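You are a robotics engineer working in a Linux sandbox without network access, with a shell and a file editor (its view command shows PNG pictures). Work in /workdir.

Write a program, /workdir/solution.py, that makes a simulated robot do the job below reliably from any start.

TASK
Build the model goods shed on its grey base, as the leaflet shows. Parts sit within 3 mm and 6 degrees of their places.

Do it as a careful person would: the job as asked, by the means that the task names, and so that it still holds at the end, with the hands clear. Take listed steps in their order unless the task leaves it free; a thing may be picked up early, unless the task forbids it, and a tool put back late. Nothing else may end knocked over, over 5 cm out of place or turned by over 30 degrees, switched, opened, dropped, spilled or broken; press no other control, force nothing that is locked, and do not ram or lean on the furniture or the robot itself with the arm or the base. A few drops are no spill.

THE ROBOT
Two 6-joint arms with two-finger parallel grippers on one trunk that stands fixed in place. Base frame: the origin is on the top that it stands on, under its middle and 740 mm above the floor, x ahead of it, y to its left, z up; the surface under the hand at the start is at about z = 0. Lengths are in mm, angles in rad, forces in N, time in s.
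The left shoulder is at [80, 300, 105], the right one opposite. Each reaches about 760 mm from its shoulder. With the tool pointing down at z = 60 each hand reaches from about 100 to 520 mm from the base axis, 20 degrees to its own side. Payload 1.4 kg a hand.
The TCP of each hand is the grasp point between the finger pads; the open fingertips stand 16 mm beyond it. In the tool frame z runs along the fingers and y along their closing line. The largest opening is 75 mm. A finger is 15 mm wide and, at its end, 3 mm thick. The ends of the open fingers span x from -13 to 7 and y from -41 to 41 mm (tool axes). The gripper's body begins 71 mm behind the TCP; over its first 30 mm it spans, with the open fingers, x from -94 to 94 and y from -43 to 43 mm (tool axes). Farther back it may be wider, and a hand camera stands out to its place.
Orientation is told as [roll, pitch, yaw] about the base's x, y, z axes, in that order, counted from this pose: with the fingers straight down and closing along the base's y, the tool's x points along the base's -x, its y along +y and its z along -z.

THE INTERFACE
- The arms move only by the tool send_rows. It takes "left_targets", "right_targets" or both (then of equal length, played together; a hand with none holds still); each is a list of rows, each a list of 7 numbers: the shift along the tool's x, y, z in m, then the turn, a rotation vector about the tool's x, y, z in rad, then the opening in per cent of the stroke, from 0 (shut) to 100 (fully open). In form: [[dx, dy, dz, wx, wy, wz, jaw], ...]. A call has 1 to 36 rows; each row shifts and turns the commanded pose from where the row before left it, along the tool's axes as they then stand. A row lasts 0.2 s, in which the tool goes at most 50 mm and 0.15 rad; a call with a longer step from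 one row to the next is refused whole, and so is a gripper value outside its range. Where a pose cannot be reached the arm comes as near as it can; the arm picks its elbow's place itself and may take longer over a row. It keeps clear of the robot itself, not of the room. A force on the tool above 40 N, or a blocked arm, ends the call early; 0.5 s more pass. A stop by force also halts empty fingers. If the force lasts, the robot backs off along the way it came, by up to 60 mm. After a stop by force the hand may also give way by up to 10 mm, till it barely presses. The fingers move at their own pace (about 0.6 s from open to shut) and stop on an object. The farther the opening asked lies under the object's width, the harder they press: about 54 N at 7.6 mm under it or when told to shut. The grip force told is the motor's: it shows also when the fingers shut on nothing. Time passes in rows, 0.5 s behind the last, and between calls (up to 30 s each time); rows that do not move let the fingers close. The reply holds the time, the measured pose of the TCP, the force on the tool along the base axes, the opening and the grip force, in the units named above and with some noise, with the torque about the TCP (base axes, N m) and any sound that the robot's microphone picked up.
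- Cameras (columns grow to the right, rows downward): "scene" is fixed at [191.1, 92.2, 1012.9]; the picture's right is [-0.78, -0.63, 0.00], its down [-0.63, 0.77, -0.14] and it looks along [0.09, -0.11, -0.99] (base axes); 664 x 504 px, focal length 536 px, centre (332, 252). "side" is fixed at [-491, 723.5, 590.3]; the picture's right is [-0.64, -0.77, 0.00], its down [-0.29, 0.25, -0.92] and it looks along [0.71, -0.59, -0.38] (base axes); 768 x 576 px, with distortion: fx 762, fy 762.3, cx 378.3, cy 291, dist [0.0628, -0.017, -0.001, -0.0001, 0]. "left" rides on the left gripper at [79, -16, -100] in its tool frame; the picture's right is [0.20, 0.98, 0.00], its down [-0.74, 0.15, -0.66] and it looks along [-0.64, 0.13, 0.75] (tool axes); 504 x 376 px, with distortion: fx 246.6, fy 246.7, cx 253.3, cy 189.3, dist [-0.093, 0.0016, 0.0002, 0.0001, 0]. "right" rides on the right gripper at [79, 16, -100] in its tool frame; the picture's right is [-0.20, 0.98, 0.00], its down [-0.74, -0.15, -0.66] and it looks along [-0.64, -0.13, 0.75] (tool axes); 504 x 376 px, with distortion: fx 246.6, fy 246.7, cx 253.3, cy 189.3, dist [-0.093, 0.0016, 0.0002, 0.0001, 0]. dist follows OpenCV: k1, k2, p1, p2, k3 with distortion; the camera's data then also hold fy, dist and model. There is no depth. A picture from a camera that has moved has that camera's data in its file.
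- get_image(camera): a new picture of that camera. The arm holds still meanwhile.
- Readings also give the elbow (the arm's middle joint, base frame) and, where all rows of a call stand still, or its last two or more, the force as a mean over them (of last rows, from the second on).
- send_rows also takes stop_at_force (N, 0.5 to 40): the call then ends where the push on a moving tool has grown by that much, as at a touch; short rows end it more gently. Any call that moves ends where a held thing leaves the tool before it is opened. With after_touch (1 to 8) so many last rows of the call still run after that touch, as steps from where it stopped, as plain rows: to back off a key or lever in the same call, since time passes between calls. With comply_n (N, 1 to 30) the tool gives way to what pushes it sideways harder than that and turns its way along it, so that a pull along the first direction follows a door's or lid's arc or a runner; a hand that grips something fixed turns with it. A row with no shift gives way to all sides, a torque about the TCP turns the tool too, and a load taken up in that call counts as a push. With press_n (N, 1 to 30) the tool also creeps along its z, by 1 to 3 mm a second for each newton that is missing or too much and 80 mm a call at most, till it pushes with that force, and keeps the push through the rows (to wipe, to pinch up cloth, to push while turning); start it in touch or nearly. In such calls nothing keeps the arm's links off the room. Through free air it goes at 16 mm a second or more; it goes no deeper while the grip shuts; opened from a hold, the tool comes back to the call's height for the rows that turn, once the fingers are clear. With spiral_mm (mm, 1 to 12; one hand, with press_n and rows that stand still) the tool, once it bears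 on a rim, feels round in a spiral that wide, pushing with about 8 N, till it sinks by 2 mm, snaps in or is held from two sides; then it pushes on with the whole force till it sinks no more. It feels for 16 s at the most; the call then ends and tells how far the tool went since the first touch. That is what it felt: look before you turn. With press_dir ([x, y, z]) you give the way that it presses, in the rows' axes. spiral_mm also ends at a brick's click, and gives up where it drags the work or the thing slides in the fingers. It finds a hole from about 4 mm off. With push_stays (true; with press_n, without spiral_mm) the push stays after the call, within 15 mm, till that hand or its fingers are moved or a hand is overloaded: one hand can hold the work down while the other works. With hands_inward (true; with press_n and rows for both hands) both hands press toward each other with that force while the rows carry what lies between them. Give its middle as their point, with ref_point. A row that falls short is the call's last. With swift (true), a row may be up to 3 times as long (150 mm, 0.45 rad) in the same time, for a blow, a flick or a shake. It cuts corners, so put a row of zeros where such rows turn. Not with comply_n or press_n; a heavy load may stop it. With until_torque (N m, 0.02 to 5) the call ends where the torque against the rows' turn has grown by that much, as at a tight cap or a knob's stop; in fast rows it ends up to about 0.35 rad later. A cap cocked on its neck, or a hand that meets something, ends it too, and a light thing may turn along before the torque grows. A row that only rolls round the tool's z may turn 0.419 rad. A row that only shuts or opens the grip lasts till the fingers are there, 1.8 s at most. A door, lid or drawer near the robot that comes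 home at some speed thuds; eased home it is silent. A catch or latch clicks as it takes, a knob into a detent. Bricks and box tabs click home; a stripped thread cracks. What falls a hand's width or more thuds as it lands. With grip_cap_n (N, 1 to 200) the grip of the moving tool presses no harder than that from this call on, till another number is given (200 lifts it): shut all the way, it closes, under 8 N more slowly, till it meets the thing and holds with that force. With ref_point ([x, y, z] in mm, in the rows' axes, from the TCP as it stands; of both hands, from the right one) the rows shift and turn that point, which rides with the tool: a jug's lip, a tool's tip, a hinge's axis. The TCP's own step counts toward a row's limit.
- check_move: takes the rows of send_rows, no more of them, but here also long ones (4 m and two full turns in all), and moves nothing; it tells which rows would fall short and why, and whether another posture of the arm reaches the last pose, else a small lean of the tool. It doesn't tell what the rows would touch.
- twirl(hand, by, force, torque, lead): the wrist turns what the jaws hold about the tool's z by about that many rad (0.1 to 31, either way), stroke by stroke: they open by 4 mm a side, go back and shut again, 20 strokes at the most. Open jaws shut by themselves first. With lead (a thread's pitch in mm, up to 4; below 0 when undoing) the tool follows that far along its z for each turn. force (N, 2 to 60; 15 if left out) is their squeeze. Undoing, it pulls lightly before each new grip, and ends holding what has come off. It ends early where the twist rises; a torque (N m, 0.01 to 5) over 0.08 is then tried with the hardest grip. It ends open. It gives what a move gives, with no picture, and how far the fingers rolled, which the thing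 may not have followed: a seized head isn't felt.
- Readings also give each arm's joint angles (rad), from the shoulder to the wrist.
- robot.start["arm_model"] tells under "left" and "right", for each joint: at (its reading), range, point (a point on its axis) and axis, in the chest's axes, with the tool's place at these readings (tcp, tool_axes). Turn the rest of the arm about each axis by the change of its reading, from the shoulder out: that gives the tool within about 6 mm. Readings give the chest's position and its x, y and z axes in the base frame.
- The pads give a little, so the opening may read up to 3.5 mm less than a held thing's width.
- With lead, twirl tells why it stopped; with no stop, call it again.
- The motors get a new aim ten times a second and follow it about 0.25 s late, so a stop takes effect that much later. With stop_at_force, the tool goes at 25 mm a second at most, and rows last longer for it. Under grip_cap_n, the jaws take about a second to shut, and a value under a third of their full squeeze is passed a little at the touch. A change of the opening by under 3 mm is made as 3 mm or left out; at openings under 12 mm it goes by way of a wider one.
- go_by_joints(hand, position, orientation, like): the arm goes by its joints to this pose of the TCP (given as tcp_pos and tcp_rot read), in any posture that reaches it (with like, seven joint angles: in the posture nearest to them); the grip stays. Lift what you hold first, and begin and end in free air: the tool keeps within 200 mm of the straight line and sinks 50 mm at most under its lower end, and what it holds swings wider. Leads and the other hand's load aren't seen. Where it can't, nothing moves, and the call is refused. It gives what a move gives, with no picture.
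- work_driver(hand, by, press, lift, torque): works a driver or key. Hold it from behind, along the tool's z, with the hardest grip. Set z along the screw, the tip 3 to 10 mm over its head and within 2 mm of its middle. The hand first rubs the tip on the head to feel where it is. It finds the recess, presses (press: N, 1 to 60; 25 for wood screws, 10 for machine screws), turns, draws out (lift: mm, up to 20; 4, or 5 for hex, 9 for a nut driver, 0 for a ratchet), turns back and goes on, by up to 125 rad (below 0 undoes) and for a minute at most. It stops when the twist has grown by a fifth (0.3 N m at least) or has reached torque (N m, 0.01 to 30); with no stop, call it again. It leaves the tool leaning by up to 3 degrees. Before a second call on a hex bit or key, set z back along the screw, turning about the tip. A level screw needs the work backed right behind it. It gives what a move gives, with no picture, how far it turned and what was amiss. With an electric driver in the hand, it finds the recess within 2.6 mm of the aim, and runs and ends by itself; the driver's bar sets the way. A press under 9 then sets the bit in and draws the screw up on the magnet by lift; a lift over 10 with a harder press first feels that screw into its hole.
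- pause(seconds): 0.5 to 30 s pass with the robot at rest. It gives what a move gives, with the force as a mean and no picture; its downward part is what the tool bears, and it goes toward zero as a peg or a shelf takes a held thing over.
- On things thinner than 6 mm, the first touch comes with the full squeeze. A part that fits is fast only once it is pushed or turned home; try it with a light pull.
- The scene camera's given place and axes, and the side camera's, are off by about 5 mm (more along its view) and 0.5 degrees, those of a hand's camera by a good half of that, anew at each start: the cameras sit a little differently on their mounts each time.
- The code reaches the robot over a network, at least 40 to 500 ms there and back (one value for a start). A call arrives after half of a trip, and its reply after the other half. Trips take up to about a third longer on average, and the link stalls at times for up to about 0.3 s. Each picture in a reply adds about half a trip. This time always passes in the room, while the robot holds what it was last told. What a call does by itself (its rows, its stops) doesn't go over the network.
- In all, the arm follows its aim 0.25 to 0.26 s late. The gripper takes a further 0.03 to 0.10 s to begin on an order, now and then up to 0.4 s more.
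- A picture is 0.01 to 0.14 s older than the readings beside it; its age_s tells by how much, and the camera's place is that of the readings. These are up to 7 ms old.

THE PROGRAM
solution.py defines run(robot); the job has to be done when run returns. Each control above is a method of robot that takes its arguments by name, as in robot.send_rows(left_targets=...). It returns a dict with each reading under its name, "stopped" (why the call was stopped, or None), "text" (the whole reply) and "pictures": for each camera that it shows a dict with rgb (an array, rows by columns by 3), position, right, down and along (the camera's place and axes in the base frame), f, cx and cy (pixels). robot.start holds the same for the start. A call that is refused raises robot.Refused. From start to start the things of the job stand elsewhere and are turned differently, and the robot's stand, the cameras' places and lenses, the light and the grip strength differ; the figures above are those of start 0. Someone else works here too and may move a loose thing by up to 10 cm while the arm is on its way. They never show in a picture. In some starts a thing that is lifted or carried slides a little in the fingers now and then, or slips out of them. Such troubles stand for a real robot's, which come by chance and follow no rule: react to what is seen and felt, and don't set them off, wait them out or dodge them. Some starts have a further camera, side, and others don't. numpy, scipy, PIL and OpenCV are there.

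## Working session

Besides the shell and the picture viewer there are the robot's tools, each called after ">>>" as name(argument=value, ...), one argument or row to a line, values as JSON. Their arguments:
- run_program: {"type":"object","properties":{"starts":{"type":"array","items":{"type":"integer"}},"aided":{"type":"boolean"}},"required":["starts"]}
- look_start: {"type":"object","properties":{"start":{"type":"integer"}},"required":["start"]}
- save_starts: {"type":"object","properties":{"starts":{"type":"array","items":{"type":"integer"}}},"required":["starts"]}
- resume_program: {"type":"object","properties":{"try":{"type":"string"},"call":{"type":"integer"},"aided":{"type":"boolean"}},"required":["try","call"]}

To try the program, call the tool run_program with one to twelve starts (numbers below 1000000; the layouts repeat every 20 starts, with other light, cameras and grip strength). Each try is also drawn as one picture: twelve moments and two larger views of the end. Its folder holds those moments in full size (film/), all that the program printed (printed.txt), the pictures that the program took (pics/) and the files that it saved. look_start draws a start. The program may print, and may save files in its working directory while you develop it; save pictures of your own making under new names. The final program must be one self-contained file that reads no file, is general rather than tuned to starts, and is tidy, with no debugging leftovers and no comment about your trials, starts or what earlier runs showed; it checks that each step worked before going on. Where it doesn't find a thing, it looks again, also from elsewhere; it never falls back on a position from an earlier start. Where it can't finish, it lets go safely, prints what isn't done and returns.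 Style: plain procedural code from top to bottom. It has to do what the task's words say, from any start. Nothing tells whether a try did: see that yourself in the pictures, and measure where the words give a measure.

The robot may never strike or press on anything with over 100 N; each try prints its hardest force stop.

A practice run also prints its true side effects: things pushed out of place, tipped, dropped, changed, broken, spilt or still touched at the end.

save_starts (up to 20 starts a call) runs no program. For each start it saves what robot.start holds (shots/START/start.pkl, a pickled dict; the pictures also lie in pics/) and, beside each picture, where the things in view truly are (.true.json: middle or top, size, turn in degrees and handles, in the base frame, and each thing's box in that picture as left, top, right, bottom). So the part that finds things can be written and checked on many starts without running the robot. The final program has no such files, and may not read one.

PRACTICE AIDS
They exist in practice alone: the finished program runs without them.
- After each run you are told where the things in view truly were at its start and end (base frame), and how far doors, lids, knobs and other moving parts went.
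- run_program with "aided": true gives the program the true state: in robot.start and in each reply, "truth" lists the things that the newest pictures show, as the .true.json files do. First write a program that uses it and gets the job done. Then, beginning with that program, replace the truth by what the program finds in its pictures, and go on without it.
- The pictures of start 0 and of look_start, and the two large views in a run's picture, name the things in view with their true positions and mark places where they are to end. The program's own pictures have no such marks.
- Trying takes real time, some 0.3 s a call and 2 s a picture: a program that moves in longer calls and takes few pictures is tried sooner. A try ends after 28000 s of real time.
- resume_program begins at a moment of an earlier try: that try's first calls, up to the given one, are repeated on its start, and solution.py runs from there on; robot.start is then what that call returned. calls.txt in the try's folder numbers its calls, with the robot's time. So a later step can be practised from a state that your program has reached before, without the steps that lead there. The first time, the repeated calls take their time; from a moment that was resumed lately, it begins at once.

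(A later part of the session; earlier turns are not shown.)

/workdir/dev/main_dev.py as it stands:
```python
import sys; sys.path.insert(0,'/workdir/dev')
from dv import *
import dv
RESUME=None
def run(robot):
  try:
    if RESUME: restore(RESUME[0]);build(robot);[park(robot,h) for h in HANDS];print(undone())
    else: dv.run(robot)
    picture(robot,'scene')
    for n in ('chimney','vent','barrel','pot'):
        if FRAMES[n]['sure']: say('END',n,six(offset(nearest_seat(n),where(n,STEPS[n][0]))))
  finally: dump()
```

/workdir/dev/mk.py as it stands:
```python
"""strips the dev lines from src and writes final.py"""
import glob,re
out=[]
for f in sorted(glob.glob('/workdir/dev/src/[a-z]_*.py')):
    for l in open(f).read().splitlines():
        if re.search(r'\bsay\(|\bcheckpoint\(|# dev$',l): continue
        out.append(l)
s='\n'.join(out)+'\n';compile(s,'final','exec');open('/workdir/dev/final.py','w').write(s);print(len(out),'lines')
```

```bash
cd /workdir/dev; cat src/j_build.py src/k_run.py
```

```text
# ---------------------------------------------------------------- taking and setting parts

GRIP_FORCE = 50.0
CLOSING = spread(0.2, 3.0, 0.2, 3.0, 0.2, 3.0)
BUMPED = spread(0.5, 0.5, 0.02, 0.01, 0.01, 0.3)
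DRAGGED = spread(1.2, 0.3, 0.1, 0.05, 0.05, 0.2)
PRESSED = spread(1.0, 1.0, 1.5, 0.4, 0.4, 0.2)
RELEASED = spread(0.7, 0.7, 1.0, 1.2, 1.2, 1.2)
# How far off a part may be along its x and y and still enter its seat, if it is not a wall.
PLAY = {"post": (0.5, 0.5), "beam": (9.0, 1.0), "roof": (9.0, 3.0), "chimney": (0.7, 0.7), "vent": (0.6, 0.5),
        "barrel": (0.6, 0.6), "pot": (0.9, 0.9)}
SLIDING = ("beam", "roof")  # nothing centres these along the shed
# Ways into a seat, as the height over the rim, the shift and the lean in degrees. A wall dips one
# corner into its groove and is pushed over to that side, so that the other corner clears its post.
STRAIGHT = [(height, 0, 0) for height in (5, 4, 1.5, -1, -4, -6.5, -9)]
CORNER_FIRST = [(5, -1.5, 6), (3, -1.5, 6), (1, -1.5, 6), (-2, -1.5, 6), (-4.5, -1.5, 6), (-4.5, -1.5, 6), (-4.5, 1, 6),
                (-4.5, 1, 6), (-7.5, 1, 5.5), (-10, 0.6, 3), (-12, 0, 0)]


def holds(hand):
    return ARMS[hand]["held"] is not None


def rise(robot, hand, height):
    """Lifts the hand straight up by this much, or as far as the joints and the things above it allow."""
    path = line(hand, where(hand), at(z=height) @ where(hand), 9.0)
    free = clearance(hand, np.nan_to_num([ARMS[hand]["q"], *path]), [ARMS[hand]["opening"]], obstacles(hand))
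    usable = (room_in_joints(hand, path) > -0.01) & (free[1:] > min(free[0], 2) - 2.5)
    if not usable.all(): say("  rise cut", round(height), int(np.cumprod(usable).sum()), len(usable), free.min().round(1))
    return follow(robot, hand, path[np.cumprod(usable).astype(bool)], free=False)


def relax(robot, hand):
    """Takes the push off the arm without moving it."""
    arm = ARMS[hand]
    arm["side"] = np.zeros(6)
    send_aims(robot, hand, [arm["read"] + arm["bias"]], 1)


def approach(robot, hand, name, grasp, height, within):
    """Brings the open hand to this height over its grasp, looking and correcting till it is about that near.
    Where that takes long, it lifts the fingertips off whatever they may drag on."""
    for patience in (1.0, 1.2, 1.7, 2.3, 3.0):
        goal = at(z=height) @ where(name) @ grasp
        say("  approach", round(height), six(offset(where(hand), goal)), six(doubt(name, hand)))
        if length(goal[:3, 3] - where(hand)[:3, 3]) < within * patience:
            return True
        if patience > 1.5 and not height:
            go_straight(robot, hand, at(z=4) @ goal)
        moved = go_straight(robot, hand, goal)
        if not (look(robot, hand, name if height else None) and moved) or where(hand)[2, 3] > goal[2, 3] + 12:
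            break
    return False


def take(robot, hand, name, grasp, lean, width):
    """Picks a part up. True if the hand holds it."""
    arm, grip, reach = ARMS[hand], hand + " grip", grasp @ lean
    lift = headroom(name, where(name), reach)
    arm.update(jaw=width + JAW_ROOM, width=width)
    if not (travel(robot, hand, joints_at(hand, at(z=lift) @ where(name) @ reach)) and look(robot, hand, name)
            and approach(robot, hand, name, reach, lift, 3.5)):
        return False
    fallen, lying = lean_of(where(name)) > np.array([6, 45]) * DEG
    tight = width + JAW_ROOM > STROKE
    near = (not tight or approach(robot, hand, name, reach, 10, 1.2)) and approach(robot, hand, name, reach, 0, 1.5)
    if near:
        if lying:
            go_straight(robot, hand, at(z=-2.5) @ where(name) @ reach, free=False)
        relax(robot, hand)
        set_jaws(robot, hand, 0, grip_cap_n=GRIP_FORCE)
        send_aims(robot, hand, [], 4)
    say("  opening", arm["opening"], width)
    if not (near and width - 4 < arm["opening"] < width + 2):
        set_jaws(robot, hand, width + JAW_ROOM)
        rise(robot, hand, lift)
        FRAMES[name]["sure"] = False
        return False
    if FRAMES[name]["parent"]:
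        loosen(FRAMES[name]["parent"], BUMPED)
    put(grip, grasp, np.zeros((6, 6)), name)
    hang(grip, hand)
    put(name, inverse(grasp), np.zeros((6, 6)), grip)
    loosen(grip, CLOSING + fallen * spread(1.5, 0, 1.5, 0, 3, 0))
    settle(grip, np.eye(4), (30, 0.15, 30, 0.3, 30, 0.4), hand)
    say("  grip", six(offset(np.eye(4), FRAMES[grip]["T"])), six(doubt(grip, hand)))
    arm["held"] = name
    rise(robot, hand, max(30, 100 - where(name)[2, 3]))
    return holds(hand)


def insert(robot, hand, name, support, seat, entry):
    """Brings the held part down into its seat; where it meets the rim, lifts it and aims where
    the seat is likeliest to be after all. True if it has gone in."""
    form, slides = FRAMES[name]["form"], support and name in SLIDING

    def corner(side):
        return at(side * form["high"][0])

    def poses(path, side, aside=(0, 0)):
        """The part's poses along a path of its lower corner on this side."""
        heights, shifts, leans = np.array(path, float).T
        part = corner(side) @ at(side * shifts + aside[0], aside[1], yaw=0 * shifts) @ turn("y", side * leans * DEG) @ corner(-side)
        return at(z=np.maximum(entry + heights, -4), yaw=0 * heights) @ pose_of((support, seat)) @ part

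    def joints(*way):
        return joints_at(hand, poses(*way) @ where(hand, name))

    def height():
        return (apply(where(name), form["outline"]) - apply(pose_of((support, seat)), form["outline"]))[:, 2].max()

    def watch():
        seen = holds(hand) and look(robot, hand, support, may_hide=True, room=max(height(), 0))
        say("  seen", seen, six(offset(seat, where(name, support))), round(height(), 1), doubt(name, support)[:3], "grip", six(offset(np.eye(4), FRAMES[hand + " grip"]["T"])))
        return seen

    def lower(path):
        """Returns how high the part has stopped, by the readings or the picture, whichever says higher; None if unseen."""
        follow(robot, hand, path, free=False)
        say("  lowered, by readings", six(offset(seat, where(name, support))), round(height(), 1), aim, side, "missed", missed)
        felt = height()
        loosen(hand, PRESSED)
        for thing in lineage(support):
            loosen(thing, DRAGGED if thing in SLIDING else BUMPED)
        seen = watch()
        loosen(hand, PRESSED)
        return max(felt, height()) if seen else None

    near = 1 if where(hand + " camera", name)[0, 3] > 0 else -1
    sides = (near, -near, 0) if support and name in RACK_SLOTS else (0,)
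    side = max(sides, key=lambda side: min(room_in_joints(hand, joints(CORNER_FIRST, side)).min(), 0.02))
    path = CORNER_FIRST if side else STRAIGHT
    asides = np.array(list(itertools.product((0, -12, 12), repeat=2)))
    hovers = np.array([joints([(gap, *path[0][1:]) for gap in (30, 20, 10)], side, aside) for aside in asides])
    free = clearance(hand, np.nan_to_num(hovers), [ARMS[hand]["width"]], obstacles(hand), load_of(hand))
    worth = 1000 * np.minimum(room_in_joints(hand, hovers), 0.02) + np.minimum(free, 18) - 0.3 * length(asides)[:, None]
    if not (travel(robot, hand, hovers.reshape(-1, 6)[worth.argmax()]) and watch()):
        return False
    entered, play = max(entry / 2, entry - 4.5), PLAY.get(kind_of(name), (1.3, 2.0) if side else (0.6, 2.0))
    aims = np.array(list(itertools.product(np.linspace(-2.5, 2.5, 21), repeat=2)))
    hits = np.exp(-np.square((aims[:, None] - aims) / np.hypot(play, 0.5)).sum(2))
    chances, drift = (1 + np.square(aims / 0.9).sum(1)) ** -2, np.zeros(2)
    for attempt in range(10):
        aim = aims[(hits @ chances).argmax()] - drift
        follow(robot, hand, np.linspace(ARMS[hand]["q"], joints(path, side, aim)[0], 5)[1:])
        if not watch() or attempt and height() > entry + 15:
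            say("NOTE unseen or blocked", name, attempt + 1)
            return False
        follow(robot, hand, joints(path, side, aim)[1:3], free=False)
        missed = 0.7 * offset(poses(path, side, aim)[2] @ corner(side), where(name) @ corner(side))[:2]
        stop = lower(joints(path, side, aim)[3:]) if holds(hand) else None
        for _ in range(2):
            if stop is not None and 3 < stop < entered:
                heights = np.linspace(height() - entry, -4 - entry, int(abs(height()) / 6) + 2)[1:]
                stop = lower(joints([(z, 0, 0) for z in heights], 0, aim))
        if stop is None:
            say("NOTE unseen", name, attempt + 1)
            return False
        if slides:
            missed[0] = offset(seat, where(name, support))[0] - aim[0]
        low_enough = np.clip(3.5 + 0.3 * attempt, entry / 4, entry / 2) if support else 12
        if stop < low_enough and not (slides and abs(aim[0] + missed[0]) > 0.9 + 0.2 * attempt):
            say("TAPS", name, attempt + 1)
            return True
        drift = np.clip(drift + 0.5 * (missed - drift), -2.5, 2.5)
        chances *= 1 - 0.8 * (stop > entered) * np.exp(-np.square((aims - aim - missed) / play).sum(1))
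        loosen(hand + " grip", 2 * CREEP)
        rise(robot, hand, entry + 12 - height())
    return False


def let_go(robot, hand, support):
    """Opens the fingers, lets the part sink onto this support, lifts the hand off it and looks at it.
    A finger that lies under the part is drawn out first."""
    arm = ARMS[hand]
    name = arm["held"]
    relax(robot, hand)
    hang(name, support)
    fall = max(where(name, support)[2, 3] - STEPS[name][1][2, 3] - 2, 0) * (support == STEPS[name][0])
    FRAMES[name]["T"] = at(z=-0.9 * fall) @ FRAMES[name]["T"]
    loosen(name, RELEASED + spread(0.04 * fall, 0.04 * fall, 0.3 * fall, 0, 0, 0) if support else 0.5 * TUMBLED)
    if not support:
        touch_down(name)
    arm["held"] = None
    set_jaws(robot, hand, arm["width"] + JAW_ROOM)
    if abs(where(hand)[2, 1]) > 0.5:
        go_straight(robot, hand, where(hand) @ at(z=-40), free=False)
    rise(robot, hand, headroom(name, where(name), where(hand, name)))
    look(robot, hand, name)


def deliver(robot, hand, place):
    """Sets the held part into this place and lets it go; where that fails, lifts it clear again."""
    name = ARMS[hand]["held"]
    if insert(robot, hand, name, *place):
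        let_go(robot, hand, place[0])
    elif holds(hand):
        SETBACKS[hand].append(pose_of(place) @ where(hand, name))
        rise(robot, hand, max(place[2] + 10 + pose_of(place)[2, 3] - where(name)[2, 3], 5))


def set_aside(robot, hand):
    """Puts down what the hand holds, in a spare place or else on whatever is below it."""
    for _ in range(4):
        if holds(hand):
            say("NOTE aside", ARMS[hand]["held"])
            deliver(robot, hand, spare_place(hand, ARMS[hand]["held"]))
    if holds(hand):
        path = line(hand, where(hand), at(z=-300) @ where(hand), 3.0)
        free = clearance(hand, path, [ARMS[hand]["width"]], obstacles(hand), load_of(hand)) > 0
        follow(robot, hand, path[np.cumprod(free).astype(bool)], free=False)
        let_go(robot, hand, None)


def drag(robot, name, hand, tool, shift):
    """Presses the shut fingertips lightly on a part and draws it along the table."""
    touch, ARMS[hand]["jaw"] = inverse(where(name)) @ tool, 0
    if travel(robot, hand, joints_at(hand, at(z=30) @ tool)) and look(robot, hand, name) and approach(robot, hand, name, touch, 30, 3.5):
        pressed = at(z=-8) @ where(name) @ touch
        go_straight(robot, hand, pressed, free=False)
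        say("  pressed", six(offset(where(hand), pressed)))
        go_straight(robot, hand, at(*shift) @ pressed, 5.0, free=False)
        say("  dragged", six(offset(where(hand), at(*shift) @ pressed)))
        rise(robot, hand, 40)
        put(name, at(*shift) @ where(name), TUMBLED)


def move_part(robot, name, goal):
    """Makes one move of a part toward its goal. One that does not go in is put down for a new grasp."""
    FIXTURES["unknown"] = beside_the_mat(where(name, "mat")[1, 3])
    freeing = plan_drag(name)
    if freeing:
        return drag(robot, name, *freeing)
    move = plan_move(name, goal)
    if not move:
        FRAMES[name]["sure"] = False
        return
    hand, grasp, lean, width, place = move
    tool = where(name) @ grasp @ lean
    if take(robot, hand, name, grasp, lean, width):
        deliver(robot, hand, place)
        set_aside(robot, hand)
    else:
        SETBACKS[hand].append(tool)


# ---------------------------------------------------------------- the job

# The leaflet's steps: each part with what it sits on, its seat there, and how far above the seat it enters.
STEPS = {
    **{f"post {number}": ("base", at(x, y, 5), 13) for number, (x, y) in enumerate(SOCKETS, 1)},
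    "partition": ("base", at(-10, 0, DECK, np.pi / 2), 61.5),
    "gable 1": ("base", at(-78, 0, DECK, np.pi / 2), 61.5),
    "gable 2": ("base", at(58, 0, DECK, np.pi / 2), 61.5),
    "plain": ("base", at(-44, 40, DECK), 61.5),
    "window 1": ("base", at(24, 40, DECK), 61.5),
    "door": ("base", at(-44, -40, DECK), 61.5),
    "window 2": ("base", at(24, -40, DECK), 61.5),
    "beam": ("base", at(-10, 0, 98), 12),
    "roof": ("base", at(-10, 0, 75), 12),
    "chimney": ("roof", at(50, 0, 43.2), 9),
    "vent": ("roof", at(-47, 0, 43.2), 9),
    "barrel": ("base", at(85, -36, 12.2), 5.8),
    "pot": ("chimney", at(0, 0, 36), 5.7),
}


def nearest_seat(name):
    support, seat, _ = STEPS[name]
    return min(seat @ symmetries(name), key=lambda T: length(offset(T, where(name, support))[3:]))


def seated(name, slack=2.1):
    """Whether the part has been seen in its seat; one that can slide there may be off along the shed by this slack."""
    miss = offset(nearest_seat(name), where(name, STEPS[name][0]))
    return (FRAMES[name]["sure"] and name in things() and abs(miss[0]) < (slack if name in SLIDING else 3.2) and abs(miss[1]) < 3.2
            and -5 < miss[2] < 3.2 and length(miss[3:5]) < 5.5 * DEG and (abs(miss[5]) < 5.5 * DEG or len(symmetries(name)) > 4))


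def build_step(robot, name):
    """Sets one part, in several moves if need be. True if it has been seen in its seat."""
    support, slack = STEPS[name][0], 2.1
    for moves in range(24):
        if not all(FRAMES[thing]["sure"] or locate(robot, thing) for thing in (support, name)):
            break
        if name not in RACKED and FRAMES[name]["parent"] == support:
            gauge(robot, name, support)
        say("  seated?", name, FRAMES[name]["sure"], six(offset(nearest_seat(name), where(name, support))), six(doubt(name, support)))
        if seated(name, slack):
            hang(name, support)
            along, about = 5 if name in SLIDING else 0.5, 1.5 if len(symmetries(name)) < 5 else 30
            settle(name, nearest_seat(name), (along, 0.5, 0.4, 0.4, 0.4, about), support)
            return True
        if FRAMES[name]["sure"]:
            move_part(robot, name, STEPS[name])
            slack = min(1.3 + 0.2 * moves, 2.1)
    return False


def undone():
    """The parts that do not show in their seats, in the leaflet's order, apart from those that the roof covers."""
    names = list(STEPS)
    return [name for name in names[names.index("roof") if FRAMES["roof"]["parent"] else 0:] if not seated(name)]


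def build(robot):
    """Takes up the first step that is undone till none is, and then checks that the roof has not slid meanwhile."""
    for _ in range(3 * len(STEPS)):
        name = (undone() + ["roof"])[0]
        checkpoint(robot, name)
        if not build_step(robot, name) or name == "roof" and not undone():
            return


def run(robot):
    if not survey(robot):
        print("Not done: the kit is not to be seen.")
        return
    try:
        for name in ("post rack", "wall rack", *LOOSE):
            locate(robot, name)
        build(robot)
    except robot.Refused as refusal:
        print("The robot refused a move:", refusal)
    for hand in HANDS:
        set_aside(robot, hand)
        park(robot, hand)
    print("Not done: " + ", ".join(undone()) if undone() else "The shed is built.")
```

```bash
cd /workdir/dev; cat src/h_gone.py src/h_look.py
```

```text
# ---------------------------------------------------------------- finding a thing that has been moved or has fallen

CUBE_TURNS = pose(Rotation.create_group("O").as_matrix())
GRID = 2.0
FIRST_VIEWS = {}


def clue(view, name):
    """Adds to a picture how much better than the map each paint of a missing thing explains each spot of it, both
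    sharply and broadly. What the fixed camera has shown from the start counts for less."""
    stride = 1 if view["camera"] == "scene camera" else 2
    soft, first_soft = [cv2.GaussianBlur(each["rgb"], (0, 0), 0.75 * stride) for each in (view, FIRST_VIEWS["scene"])]
    (tones, miss, height), gain = compare({**view, "rgb": soft}, [other for other in things() if name not in lineage(other)], stride)
    miss, (sharp, broad) = cv2.erode(miss, np.ones((3, 3))), np.zeros((2, len(PAINTS), *miss.shape), np.float32)
    change = mismatch(tones, tone(first_soft)) if stride == 1 else np.ones_like(miss)
    for paint in np.unique(skin_of(name)[:, 6]).astype(int):
        better = miss - mismatch(tones, exposed(np.linspace(*PAINT_COLOURS[paint], 3)[:, None, None], gain)).min(0)
        better = np.minimum(better, better * (0.3 + 2 * change))
        sharp[paint, 1:-1, 1:-1] = np.maximum(better, -0.5)[1:-1, 1:-1]
        broad[paint, 1:-1, 1:-1] = cv2.GaussianBlur(np.maximum(better, -0.15), (0, 0), 1.5)[1:-1, 1:-1]
    return {**view, "pose": where(view["camera"]), "stride": stride, "sharp": sharp, "broad": broad, "height": height,
            "changed": cv2.dilate(np.clip(4 * change - 0.4, 0, 1), np.ones((15, 15)))}


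def skin_of(name):
    """Points on a thing and all that is on it, in its own axes, with their normals and paints."""
    skins = [(where(other, name), frame["form"]["skin"]) for other, frame in FRAMES.items() if frame["form"] and name in lineage(other)]
    return np.concatenate([np.c_[apply(T, skin[:, :3]), skin[:, 3:6] @ T[:3, :3].T, skin[:, 6]] for T, skin in skins])


def squares_of(view, points):
    """The rows and columns at which a clue shows these points."""
    pixels = (project(view, apply(inverse(view["pose"]), points)) + 0.5) / view["stride"]
    return tuple(np.moveaxis(np.clip(pixels[..., ::-1], 0, np.array(view["height"].shape) - 1).astype(int), -1, 0))


def support_for(view, points, paints, manner):
    """How strongly a clue speaks for these paints at these points; 0 where they are hidden."""
    rows, columns = squares_of(view, points)
    return view[manner][paints, rows, columns] * (view["height"][rows, columns] < points[..., 2] + 3)


def relief(name, area):
    """The points of a grid over this area, at the height of what stands there besides this thing."""
    grid = np.stack(np.meshgrid(*[np.arange(low, high, GRID) for low, high in area.T], indexing="ij"), -1)
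    directions = np.c_[grid.reshape(-1, 2) / 1e5, np.full(grid.size // 2, -1.0)]
    depth = cast(at(z=1e5), directions, [other for other in scenery() if not {name, "leaflet"} & set(lineage(other))])[0]
    return np.dstack([grid, cv2.erode((1e5 - depth).reshape(grid.shape[:2]), np.ones((3, 3)))])


def likelihood(points, above, last, searched):
    """From 0 to 1: a thing is likeliest to be near where it was last, clear of the robot,
    where the view from above has changed, and not where it was sought in vain."""
    chance = (gaps(points[..., None, :], 0, FIXTURES["trunk"] + FIXTURES["columns"]) > 20) / (1 + (length(points[..., :2] - last[:2]) / 250) ** 2)
    chance *= 0.25 + 0.75 * above["changed"][squares_of(above, points)]
    for place in searched:
        chance *= 1 - 0.3 * np.exp(-(length(points[..., :2] - place[:2]) / 30) ** 2)
    return chance


def resting_poses(clues, name, area, last, searched):
    """The few poses, with scores and the best first, in which a thing lies in this area so that it explains the clues."""
    ground, skin = relief(name, area), RANDOM.permutation(skin_of(name))[:300]
    middle, size = skin[:, :3].mean(0), length(np.ptp(skin[:, :3], axis=0))
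    freedom = np.array([0, 0, 0, 1, 1, 0]) * (name in STEPS) + (1, 1, 1, 0, 0, 1)
    turns = CUBE_TURNS[(CUBE_TURNS[:, 2, 2] > 0.5) | (name in STEPS)]
    variants = np.concatenate([turns, turn("y", np.arange(20, 360, 20) * DEG)]) if name in RACK_SLOTS else turns

    def lay(poses, count, manner):
        """Lets poses of the thing's middle down onto the ground, or a little into what stands there, and scores them by so many points."""
        points = apply(poses, skin[:count, :3] - middle)
        cells = np.clip((points[..., :2] - area[0]) / GRID + 0.5, 0, np.array(ground.shape[:2]) - 1).astype(int)
        lift = (ground[cells[..., 0], cells[..., 1], 2] - points[..., 2]).max(-1)
        lift = np.clip(0, np.maximum(lift - 0.2 * size, -points[..., 2].min(-1)), lift + 1)
        points[..., 2] += lift[..., None]
        poses[..., 2, 3] += lift
        normals, total = skin[:count, 3:6] @ np.swapaxes(poses[..., :3, :3], -1, -2), 0
        for view in clues:
            facing = np.maximum((normals * unit(view["pose"][:3, 3] - points)).sum(-1), 0)
            total += 4 * (facing * support_for(view, points, skin[:count, 6].astype(int), manner)).mean(-1)
        return total * likelihood(poses[..., :3, 3], clues[0], last, searched)

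    def shaken(poses, width):
        steps = RANDOM.normal(0, width, (len(poses), 6)) * RANDOM.random((len(poses), 1)) * (RANDOM.random((len(poses), 6)) < 0.6) * freedom
        return pose(Rotation.from_rotvec(steps[:, 3:] / 2).as_matrix() @ poses[:, :3, :3], poses[:, :3, 3] + steps[:, :3] * size / 8)

    def climb(poses, widths, count, manner):
        for width in widths:
            tries = shaken(np.repeat(poses, 24, axis=0), width).reshape(-1, 24, 4, 4)
            tries[:, 0] = poses
            scores = lay(tries, count, manner)
            poses = tries[np.arange(len(tries)), scores.argmax(1)]
        order = np.argsort(-scores.max(1))
        return poses[order], scores.max(1)[order]

    spots = ground.reshape(-1, 3) + np.outer((0.05, 0.17, 0.3, 0.42), (0, 0, size))[:, None]
    heat = sum(support_for(view, spots, np.unique(skin[:, 6]).astype(int)[:, None, None], "broad").max(0) for view in clues)
    heat = np.array([cv2.GaussianBlur(level.reshape(ground.shape[:2]), (0, 0), size / 12 / GRID).ravel() for level in np.maximum(heat, 1e-3)])
    heat = (heat * likelihood(spots, clues[0], last, searched)).ravel() ** 4
    spots = RANDOM.choice(spots.reshape(-1, 3), 10000, p=heat / heat.sum())
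    poses = shaken(at(*spots.T, RANDOM.uniform(-np.pi, np.pi, len(spots))) @ RANDOM.choice(turns, len(spots)), 1.2)
    poses, _ = climb(poses[np.argsort(-lay(poses, 80, "broad"))[:60]], (1, 1, 1, 0.7, 0.7, 0.7, 0.5, 0.5), 120, "broad")
    poses, _ = climb(np.concatenate([poses[:12], poses[0] @ variants]), np.repeat((0.7, 0.5, 0.35), 4), 200, "sharp")
    poses, scores = climb(np.concatenate([poses[:10], poses[0] @ variants]), np.repeat((0.5, 0.35, 0.2, 0.1), 4), 300, "sharp")
    found = []
    for score, T in zip(scores, poses @ at(*-middle)):
        if all(differ(name, T, other) for _, other in found):
            found.append((score, T))
    return found[:4]


def touch_down(name):
    """Takes in that a loose thing that is mapped about on the table stands on it, and on a face unless something props it."""
    T, corners = where(name), FRAMES[name]["form"]["outline"]
    middle, tilt = apply(T, skin_of(name)[:, :3]).mean(0), np.zeros(3)
    spokes = apply(T, corners) - middle
    if middle[2] + spokes[:, 2].min() > 4:
        return
    for width in (0.1, 0.06, 0.03, 0.01, 0.003):
        tries = tilt + RANDOM.uniform(-width, width, (60, 3)) * (2, 2, 0)
        tilt = tries[(Rotation.from_rotvec(tries).as_matrix()[:, 2] @ spokes.T).min(1).argmax()]
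    flat = spokes @ rotation(tilt).T
    if gaps(flat + (*middle[:2], -flat[:, 2].min()), 0, hulls_of(set(scenery()) - {"mat", *family(name)})) > -2:
        learn(T[:2, :3] @ rates(name)[3:], tilt[:2], np.eye(2) * (0.5 * DEG) ** 2)
    T = where(name)
    lowest = corners[apply(T, corners)[:, 2].argmin()]
    learn(np.r_[T[2, :3], np.cross(lowest, T[2, :3])][None] @ rates(name), 0.4 - apply(T, [lowest])[:, 2], 0.2)


# ---------------------------------------------------------------- looking

# How far each loose thing must be turned each way to show all its looks, in degrees.
YAW_SPANS = {"base": 180, "roof": 180, "beam": 90, "chimney": 45, "barrel": 0, "vent": 90, "pot": 0, "mat": 5, "leaflet": 10}
TWINS = {"base": 180, "roof": 180, "vent": 90}  # turned by this, they look much the same from afar
ROUGHLY, TUMBLED, UNSETTLED = spread(6, 6, 0.3, 0.05, 0.05, 4), spread(2.5, 2.5, 2.5, 5, 5, 5), spread(2, 1, 2, 1.5, 1.5, 1)
CREEP, SLID = spread(0.15, 0.02, 0.3, 0.05, 0.2, 0.05), spread(0.5, 0, 0.5, 0, 3.5, 0)
# How a part may have moved in the fingers: down by so many mm, and tipped toward its heavier end by so many degrees.
SLIDES = [(down, 0) for down in (0, -4, 3, 7, 11, 15)] + list(itertools.product((2, 9), (8, 16, 25, 35)))


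def picture(robot, camera):
    return make_view(camera + " camera", robot.get_image(camera=camera)["pictures"][camera])


def share_of(shown, names):
    """The share of the edges of these things that a fit has found; 0 if hardly any are in view."""
    counts, shares = np.array([shown.get(name, (0, 0)) for name in names], float).reshape(-1, 2).T
    return counts @ shares / counts.sum() if counts.sum() >= 14 else 0.0


def confirm(view, names):
    """Fits these things to the picture and keeps the fit if their edges show. Things that
    spoil it are left out and count as unsure from then on. Returns the things that show."""
    before = remember()
    shown = fit(view, names) if names else {}
    missed = [name for name, (count, share) in shown.items() if count >= 40 and share < 0.2]
    rest = [name for name in names if name not in missed]
    if missed and share_of(shown, rest) > 0.4:
        recall(before)
        shown = fit(view, rest)
    if share_of(shown, rest) <= 0.4:
        recall(before)
        return []
    for name in missed:
        FRAMES[name]["sure"] = False
    return [name for name in rest if share_of(shown, [name]) > 0.4]


def spot(view, name, cov, enough):
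    """Seeks a thing, with all that is on it, round its mapped pose and that of its twin. True if enough of its edges show."""
    before, results = remember(), []
    for _ in range(3 if name in TWINS else 1):
        if results:
            FRAMES[name]["T"] = max(results, key=first)[1][1][name]["T"] @ turn("z", TWINS[name] * DEG)
        loosen(name, cov)
        fit(view, family(name))
        results.append((share_of(fit(view, family(name)), family(name)), remember()))
        recall(before)
    share, best = max(results, key=first)
    say("  share", name, round(share, 2))
    if share > enough:
        recall(best)
        for other in family(name):
            FRAMES[other]["sure"] = True
    return share > enough


def check_grip(view, hand, room):
    """Fits the held part where it has been in the fingers or, if that is clearly better and
    shows in the picture, where it may have slid to, with this much room below it."""
    held, grip, before = ARMS[hand]["held"], hand + " grip", remember()
    down, results = np.r_[-where(grip)[2, :3] * (1, 0, 1), 0, 0, 0], [(0.3, before)]

    def outline(seen_from):
        return apply(where(held, seen_from), FRAMES[held]["form"]["outline"])

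    unmoved, lever = project(view, outline(view["camera"])), np.cross(outline(grip).mean(0) - (0, 0, 8), down[:3])[1]
    for slid, tipped in SLIDES:
        if slid > room + 2 or tipped and (abs(lever) < 10 or max(map(first, results[:7])) > 0.5):
            continue
        FRAMES[grip]["T"] = FRAMES[grip]["T"] @ nudge(slid * down) @ at(z=8) @ turn("y", np.sign(lever) * tipped * DEG) @ at(z=-8)
        loosen(grip, SLID + 6 * np.outer(down, down) if slid else CREEP)
        fit(view, [held])
        if not slid:
            results.append((agreement(view, held), remember()))
        else:
            shows = length(project(view, outline(view["camera"])) - unmoved).mean() > 2.2
            results.append((shows * agreement(view, held) - max(0.05, 0.22 * (1 - results[1][0])), remember()))
        recall(before)
    recall(max(results, key=first)[1])
    say("  NOTE slid" if max(results, key=first)[0] > max(results[1][0], 0.3) else "  grip shares", np.array([r[0] for r in results[1:]]), six(offset(before[1][grip]["T"], FRAMES[grip]["T"])))


def find_ends(view, name):
    """Slides a long part along itself to where its ends show clearly better, if there is such a place."""
    T = FRAMES[name]["T"]

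    def worth(shift):
        FRAMES[name]["T"] = T @ at(shift)
        return agreement(view, name) - 0.1 * (abs(shift) > 2)

    shift = max(np.arange(-24, 25, 1.5), key=worth)
    FRAMES[name]["T"] = T @ at(shift * (abs(shift) > 2))
    if abs(shift) > 2:
        say("NOTE ends", shift)
        loosen(name, spread(1.5, 0, 0, 0, 0, 0))


def look(robot, hand, name=None, may_hide=False, room=20.0):
    """Takes a picture and corrects the map by it. True unless it fails to show this thing where it is mapped."""
    view, held = picture(robot, hand), ARMS[hand]["held"]
    if held:
        check_grip(view, hand, room)
    shown = confirm(view, [other for other in scenery() if FRAMES[other]["sure"]])
    if not name:
        return True
    seen = FRAMES[name]["sure"] and set(shown) & set(family(name))
    if not seen and not (may_hide and len(expected_edges(view, family(name))["index"]) < 40):
        FRAMES[name]["sure"] = False
        cov, enough = ((0.05 * ROUGHLY, 0.45) if FRAMES[name]["parent"] or held else
                       (0.2 * TUMBLED, 0.45) if lean_of(where(name)) > 4 * DEG else (ROUGHLY, 0.65))
        if not spot(view, name, cov, enough):
            return False
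    if name == "beam":
        find_ends(view, name)
    return True


def viewpoint(points, names, earlier):
    """A hand and joint angles from which its camera has these points, and many edges of these things,
    in view, from another side than in these earlier camera poses."""
    middle, size = points.mean(0), length(np.ptp(points, axis=0))
    count, best = 600, []
    for hand in HANDS:
        tilt, aside = RANDOM.normal(-5, 15, count) * DEG, RANDOM.normal(0, 8, count) * DEG
        farther = 1 + 0.8 * RANDOM.random(count) ** 2
        T = turn("z", RANDOM.uniform(-np.pi, np.pi, count)) @ turn("x", aside) @ turn("y", tilt) @ DOWN
        sight = unit(RANDOM.normal((0, -0.33, 1), (0.12, 0.06, 0), (count, 3))) * ((150 + 0.35 * size) * farther)[:, None]
        T[:, :3, 3] = middle - apply(T @ FRAMES[hand + " camera"]["T"], sight[:, None])[:, 0]
        q = joints_at(hand, T)
        usable = np.flatnonzero(room_in_joints(hand, q) > 0.05)
        if not len(usable):
            continue
        margin = 15 + 2 * min(doubt(hand)[2], 12)
        usable = usable[clearance(hand, q[usable], [STROKE], obstacles(hand), load_of(hand)) > margin]
        cost = 3 * farther + np.abs(tilt) + np.abs(aside) + 0.15 * length(np.nan_to_num(q) - ARMS[hand]["q"])
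        for C in earlier:
            sides = unit((T @ FRAMES[hand + " camera"]["T"])[:, :3, 3] - middle)
            cost += 3 * np.exp(-np.square(length(sides - unit(C[:3, 3] - middle)) / 0.7))
        for k in usable[np.argsort(cost[usable])[:12]]:
            put("lookout", T[k] @ FRAMES[hand + " camera"]["T"], np.zeros((6, 6)))
            edges = np.bincount(expected_edges({**FIRST_VIEWS[hand], "camera": "lookout"}, names)["index"], minlength=len(names))
            best.append((cost[k] - 3 * np.log(edges + 5).mean(), hand, q[k]))
    return min(best, key=first)[1:] if best else None


def face(robot, name, earlier, margin=0.0, besides=()):
    """Brings a hand's camera before a thing, with this margin round it and these other things in view. Returns the hand, or None."""
    points = apply(where(name), FRAMES[name]["form"]["outline"])
    chosen = viewpoint(np.concatenate([points - (margin, margin, 0), points + (margin, margin, 0)]), [*family(name), *besides], earlier)
    if chosen:
        ARMS[chosen[0]]["jaw"] = STROKE
    return chosen[0] if chosen and travel(robot, *chosen) else None


def inspect(robot, name):
    """Looks at a thing from near by, and if need be from elsewhere. True if it is where it is mapped."""
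    earlier = []
    for _ in range(2):
        hand = face(robot, name, earlier)
        if hand and look(robot, hand, name):
            return True
        earlier += [where(hand + " camera")] if hand else []
    return False


def gauge(robot, name, support):
    """Measures anew, from two sides or more, how a part sits on its support."""
    loosen(name, UNSETTLED)
    earlier = []
    for count in range(5):
        hand = face(robot, name, earlier, 10, [support])
        if hand and look(robot, hand, name, may_hide=True):
            earlier.append(where(hand + " camera"))
        say("  gauged", name, hand, hand and where(hand + " camera", "base")[:3, 3].round(), six(offset(nearest_seat(name), where(name, support))), doubt(name, support)[:3])
        if len(earlier) > 1 and (doubt(name, support)[:3] < 0.25 + 0.12 * count).all():
            break


def seek(view, name, area, shunned=(1e4, 1e4)):
    """Maps an upright thing where the fixed camera's picture shows it best, away from the shunned spot. True if it shows."""
    put(name, at(*area.mean(0)), ROUGHLY, None, FORMS[kind_of(name)])
    found = [T for score, T in candidates(view, name, YAW_SPANS[name] * DEG, area) if score > 0 and length(T[:2, 3] - shunned) > 15]
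    if found:
        FRAMES[name]["T"] = found[0]
        confirm(view, [name])
        loosen(name, ROUGHLY)
    FRAMES[name]["absent"] = not found
    return bool(found)


def round_the_mat():
    return np.clip(where("mat")[:2, 3] + [(-500, -400), (300, 400)], *WORK_AREA)


def fixed_view(robot, heading):
    for hand in HANDS:
        park(robot, hand, heading)
    return picture(robot, "scene")


def overview(robot, ahead=None):
    """The fixed camera's picture with the arms parked. What they hide is filled in from a picture with the arms ahead."""
    ahead, view = ahead or fixed_view(robot, 0.0), fixed_view(robot, 2.3)
    hidden = np.zeros(view["rgb"].shape[:2], np.uint8)
    for hand, arm in ARMS.items():
        centres, radii = arm_balls(hand, arm["q"], hand_balls(hand, [STROKE]))
        seen = apply(inverse(where(view["camera"])), centres)
        for pixel, radius in zip(project(view, seen), (radii + 15) * view["focal"][0] / seen[:, 2]):
            cv2.circle(hidden, pixel.astype(int).tolist(), int(radius), 1, -1)
    return {**view, "rgb": np.where(hidden[..., None], ahead["rgb"], view["rgb"])}


def look_alikes(name):
    """The ways to turn a part so that it fills about the same box, one of each that looks different; no turn comes first."""
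    low, high, found = FRAMES[name]["form"]["low"], FRAMES[name]["form"]["high"], [np.eye(4)]
    for T in CUBE_TURNS if name in STEPS else ():
        if np.abs(np.abs(T[:3, :3]) @ (high - low) - (high - low)).max() < 3 and all(differ(name, T, other) for other in found):
            found.append(T)
    return at(*(low + high) / 2) @ np.array(found) @ at(*-(low + high) / 2)


def judge(views, name, poses, lead):
    """Fits a thing to these pictures from each of these poses, and then from the best fit turned over in each way. Keeps
    the best of those if it shows well in two of the pictures and has this lead over the others. Upright counts as likelier."""
    before = remember()

    def trial(T, cov, enough):
        put(name, T, cov if name in STEPS else ROUGHLY)
        touch_down(name)
        shares, T = [share_of(fit(view, family(name)), family(name)) for view in 2 * views][len(views):], where(name)
        say("  judged", T[:3, 3], T[:3, 2], np.array(shares), np.array([agreement(view, name) for view in views]), np.array([resemblance(view, name) for view in views]), where(name)[:3, 3], where(name)[:3, 2])
        worth = np.mean([agreement(view, name) + 3 * resemblance(view, name) for view in views]) + 0.6 * T[2, 2]
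        result = worth if sorted(shares)[-2] > enough else -9, T, remember()
        recall(before)
        return result

    best = max((trial(T, TUMBLED, 0.55) for T in poses), key=first)
    if best[0] == -9:
        return False
    results = [trial(T, 0.2 * TUMBLED, 0.3) for T in best[1] @ look_alikes(name)]
    best, *others = sorted([max(best, results[0], key=first), *results[1:]], key=first, reverse=True)
    if others and best[0] < others[0][0] + lead:
        return False
    recall(best[2])
    loosen(name, 0.1 * TUMBLED * (name in STEPS))
    touch_down(name)
    FRAMES[name]["sure"] = True
    return True


def locate(robot, name):
    """Makes sure where a thing is. If it is not where it is mapped, looks again and again, from
    other sides, at the place where the pictures so far make it likeliest to be."""
    absent = FRAMES[name]["absent"]
    if not absent and inspect(robot, name):
        return True
    last, area, views, searched = where(name), round_the_mat(), [], []
    for other in family(name):
        FRAMES[other]["sure"] &= name not in STEPS
    view = overview(robot)
    if name in LOOSE and not absent and seek(view, name, area, last[:2, 3]) and inspect(robot, name):
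        return True
    put(name, last, TUMBLED)
    FRAMES[name]["absent"] = True
    clues = [clue(view, name)]
    for count in range(12):
        found = resting_poses(clues, name, area, last[:3, 3], searched)
        say("  found", name, [(round(float(score), 2), T[:3, 3].round(), T[:3, 2]) for score, T in found])
        FRAMES[name].update(T=found[0][1], absent=False)
        likely = [T for score, T in found if score > 0.6 * found[0][0]] + [last]
        if len(views) > 1 and judge(views[-3:], name, likely, 0.5 - 0.08 * len(views)):
            return True
        if views:
            searched.append(apply(where(name), skin_of(name)[:, :3]).mean(0))
        if found[0][0] < (0.1 if views else 0.25):
            FRAMES[name]["T"] = at(*np.clip(last[:2, 3] + RANDOM.normal(0, 25 * count, 2), *area))
        hand = face(robot, name, [view["pose"] for view in clues[1:]], 0 if views and found[0][0] > 0.5 else 50)
        FRAMES[name]["absent"] = True
        if hand:
            view = picture(robot, hand)
            confirm(view, [other for other in scenery() if FRAMES[other]["sure"]])
            clues.append(clue(view, name))
            views.append({**view, "camera": f"lookout {len(views) % 3}"})
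            put(views[-1]["camera"], np.eye(4), np.zeros((6, 6)), view["camera"])
            hang(views[-1]["camera"], None)
    FRAMES[name].update(T=last, absent=absent)
    return False


def enter_kit():
    """The mat with the two racks on it, and the parts that stand in those."""
    put("mat", np.eye(4), ROUGHLY, None, FORMS["mat"])
    for rack, place in (("post rack", at(-98, -225)), ("wall rack", at(-53, 225))):
        put(rack, place, spread(2, 2, 0.3, 0.05, 0.05, 0.7), "mat", FORMS[rack])
    for name, (rack, place) in RACKED.items():
        put(name, place, spread(0.4, 0.4, 0.1, 0.3, 0.2, 0.6), rack, FORMS[kind_of(name)])


def beside_the_mat(aside=0.0):
    """Hulls for other people's work on either side of the mat: low things, tall things and leaflets.
    They leave room for a part that lies so far to the left of the mat's middle."""
    parts = [(360, block(340, 800, (0, 35), "lead")), (405, block(340, 800, (0, 110), "lead")),
             (450, plate([(155, 0), (310, 270), (410, 0)], 800, "lead"))]
    return [moved_hull(part["planes"], where("mat") @ at(y=side * (max(gap, side * aside + 30) + 400))) for gap, part in parts for side in (-1, 1)]


def survey(robot):
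    """Maps the work area from the fixed camera; returns whether the kit is there."""
    pictures = robot.start["pictures"]
    enter_arms(robot.start)
    enter_fixtures()
    put("scene camera", camera_pose(pictures["scene"]), np.zeros((6, 6)))
    FIXTURES["unknown"] = [box((150, 900), (-900, 900), (0, 100), "lead")["planes"]]
    for hand in HANDS:
        FIRST_VIEWS[hand] = make_view(hand + " camera", pictures[hand])
        confirm(FIRST_VIEWS[hand], [f"{hand} finger {side}" for side in FINGERS])
        set_aim(robot, hand)
    view = FIRST_VIEWS["scene"] = overview(robot, make_view("scene camera", pictures["scene"]))
    enter_kit()
    if not seek(view, "mat", WORK_AREA + [(200, 300), (-200, -300)]):
        return False
    seek(view, "leaflet", where("mat")[:2, 3] + [(60, -150), (220, 150)])
    FIXTURES["unknown"] = beside_the_mat()
    for name in LOOSE:
        seek(view, name, round_the_mat())
    return True
```

```bash
cd /workdir; python dev/mk.py && cp dev/final.py solution.py && grep -n "say\b\|checkpoint\|six(" solution.py | head; df -h /workdir | tail -1; cat dev/sm.sh dev/f.sh
```

```text
2163 lines
/dev/vda        252G   21G   62G  25% /
#!/bin/bash
for d in /workdir/runs/$1*; do echo "== $d $(tail -1 $d/say.txt | cut -c1-8)"; grep -e TAPS $d/say.txt | sed 's/.*TAPS //; s/ \([0-9]*\)$/:\1/' | tr '\n' ',' ; echo; grep -e 'False' -e 'NOTE' $d/say.txt | cut -c1-130 | head -${2:-14}; tail -2 $d/printed.txt 2>/dev/null; done
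f () { grep -v -e '  fit' -e 'grip shares' -e ' route .*True' -e 'pass_through.*True' -e 'plan_move' -e viewpoint -e ' approach ' -e ' opening ' -e '  way ' -e '  share ' -e ' judged ' -e 'spot .*True' -e 'inspect .*True' $1/say.txt | awk -F'[][]' -v a=${2:-0} -v b=${3:-99999} '$2>=a && $2<=b' | sed 's/  */ /g; s/\] \[[^]]*\] grip/] grip/; s/array//g' | cut -c1-${4:-150}; }
```

>>> run_program(
  starts=[5000,5013],
)

```text
start 5000: the program ran to its end; ended at 1420 s after 633 calls; force stops 0; side effects: none; picture: runs/045_start5000/film.png
truly, at the start (base frame, mm): goods shed base middle [387.0, -42.0, 10.0], turned 100.0 degrees; grooved timber post middle [260.0, -227.0, 41.0], turned -90.0 degrees; grooved timber post middle [260.0, -275.0, 41.0], turned -90.0 degrees; grooved timber post middle [260.0, -323.0, 41.0], turned -90.0 degrees; grooved timber post middle [310.0, -227.0, 41.0], turned -90.0 degrees; grooved timber post middle [310.0, -275.0, 41.0], turned -90.0 degrees; grooved timber post middle [310.0, -323.0, 41.0], turned -90.0 degrees; door panel middle [261.0, 127.0, 35.0], turned -90.0 degrees; window panel middle [307.0, 127.0, 35.0], turned -90.0 degrees; window panel middle [353.0, 127.0, 35.0], turned -90.0 degrees; plain brick panel middle [399.0, 127.0, 35.0], turned -90.0 degrees; plastered partition middle [261.0, 217.0, 50.0], turned -90.0 degrees; brick gable middle [330.0, 217.0, 50.0], turned -90.0 degrees; brick gable middle [400.0, 217.0, 50.0], turned -90.0 degrees; ridge beam middle [136.0, 150.0, 8.0], turned 77.0 degrees; slate roof middle [436.0, -303.0, 26.0], turned -77.0 degrees
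truly, at the end (base frame, mm): goods shed base middle [387.0, -42.0, 10.0], turned 100.0 degrees; grooved timber post middle [349.0, -59.0, 42.0], turned -80.0 degrees; grooved timber post middle [416.0, 22.0, 42.0], turned 100.0 degrees; grooved timber post middle [337.0, 8.0, 42.0], turned 100.0 degrees; grooved timber post middle [440.0, -112.0, 42.0], turned -170.0 degrees; grooved timber post middle [361.0, -126.0, 42.0], turned -80.0 degrees; grooved timber post middle [428.0, -45.0, 42.0], turned -80.0 degrees; door panel middle [434.0, -79.0, 49.0], turned -79.0 degrees; window panel middle [343.0, -26.0, 49.0], turned -80.0 degrees; window panel middle [422.0, -12.0, 49.0], turned -80.0 degrees; plain brick panel middle [356.0, -93.0, 49.0], turned -80.0 degrees; plastered partition middle [388.0, -52.0, 64.0], turned -170.0 degrees; brick gable middle [400.0, -119.0, 64.0], turned -170.0 degrees; brick gable middle [377.0, 15.0, 64.0], turned 10.0 degrees; ridge beam middle [389.0, -53.0, 106.0], turned 100.0 degrees; slate roof middle [389.0, -54.0, 101.0], turned 100.0 degrees
The shed is built.

start 5013: the program ran to its end; ended at 1623 s after 634 calls; force stops 0; side effects: none; picture: runs/045_start5013/film.png
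truly, at the start (base frame, mm): goods shed base middle [270.0, -10.0, 10.0], turned -88.0 degrees; grooved timber post middle [210.0, -177.0, 41.0], turned -90.0 degrees; grooved timber post middle [210.0, -225.0, 41.0], turned -90.0 degrees; grooved timber post middle [210.0, -273.0, 41.0], turned -90.0 degrees; grooved timber post middle [260.0, -177.0, 41.0], turned -90.0 degrees; grooved timber post middle [260.0, -225.0, 41.0], turned -90.0 degrees; grooved timber post middle [260.0, -273.0, 41.0], turned -90.0 degrees; door panel middle [211.0, 177.0, 35.0], turned -90.0 degrees; window panel middle [257.0, 177.0, 35.0], turned -90.0 degrees; window panel middle [303.0, 177.0, 35.0], turned -90.0 degrees; plain brick panel middle [349.0, 177.0, 35.0], turned -90.0 degrees; plastered partition middle [211.0, 267.0, 50.0], turned -90.0 degrees; brick gable middle [280.0, 267.0, 50.0], turned -90.0 degrees; brick gable middle [350.0, 267.0, 50.0], turned -90.0 degrees; ridge beam middle [427.0, 160.0, 8.0], turned -125.0 degrees; slate roof middle [416.0, -203.0, 26.0], turned -87.0 degrees
truly, at the end (base frame, mm): goods shed base middle [270.0, -10.0, 10.0], turned -88.0 degrees; grooved timber post middle [309.0, 1.0, 42.0], turned 2.0 degrees; grooved timber post middle [232.0, -69.0, 42.0], turned 3.0 degrees; grooved timber post middle [312.0, -67.0, 42.0], turned 2.0 degrees; grooved timber post middle [227.0, 67.0, 42.0], turned 2.0 degrees; grooved timber post middle [307.0, 69.0, 42.0], turned -178.0 degrees; grooved timber post middle [229.0, -1.0, 42.0], turned 2.0 degrees; door panel middle [228.0, 33.0, 49.0], turned -88.0 degrees; window panel middle [310.0, -32.0, 49.0], turned -88.0 degrees; window panel middle [230.0, -35.0, 49.0], turned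 -88.0 degrees; plain brick panel middle [308.0, 36.0, 49.0], turned -88.0 degrees; plastered partition middle [269.0, 0.0, 64.0], turned 2.0 degrees; brick gable middle [267.0, 68.0, 64.0], turned -178.0 degrees; brick gable middle [272.0, -68.0, 64.0], turned -178.0 degrees; ridge beam middle [270.0, -1.0, 106.0], turned 92.0 degrees; slate roof middle [269.0, 0.0, 101.0], turned -88.0 degrees
The shed is built.
```

```bash
cd /workdir; cp dev/final.py dev/final_045.py; cp dev/main_dev.py solution.py
```

```text
(no output)
```

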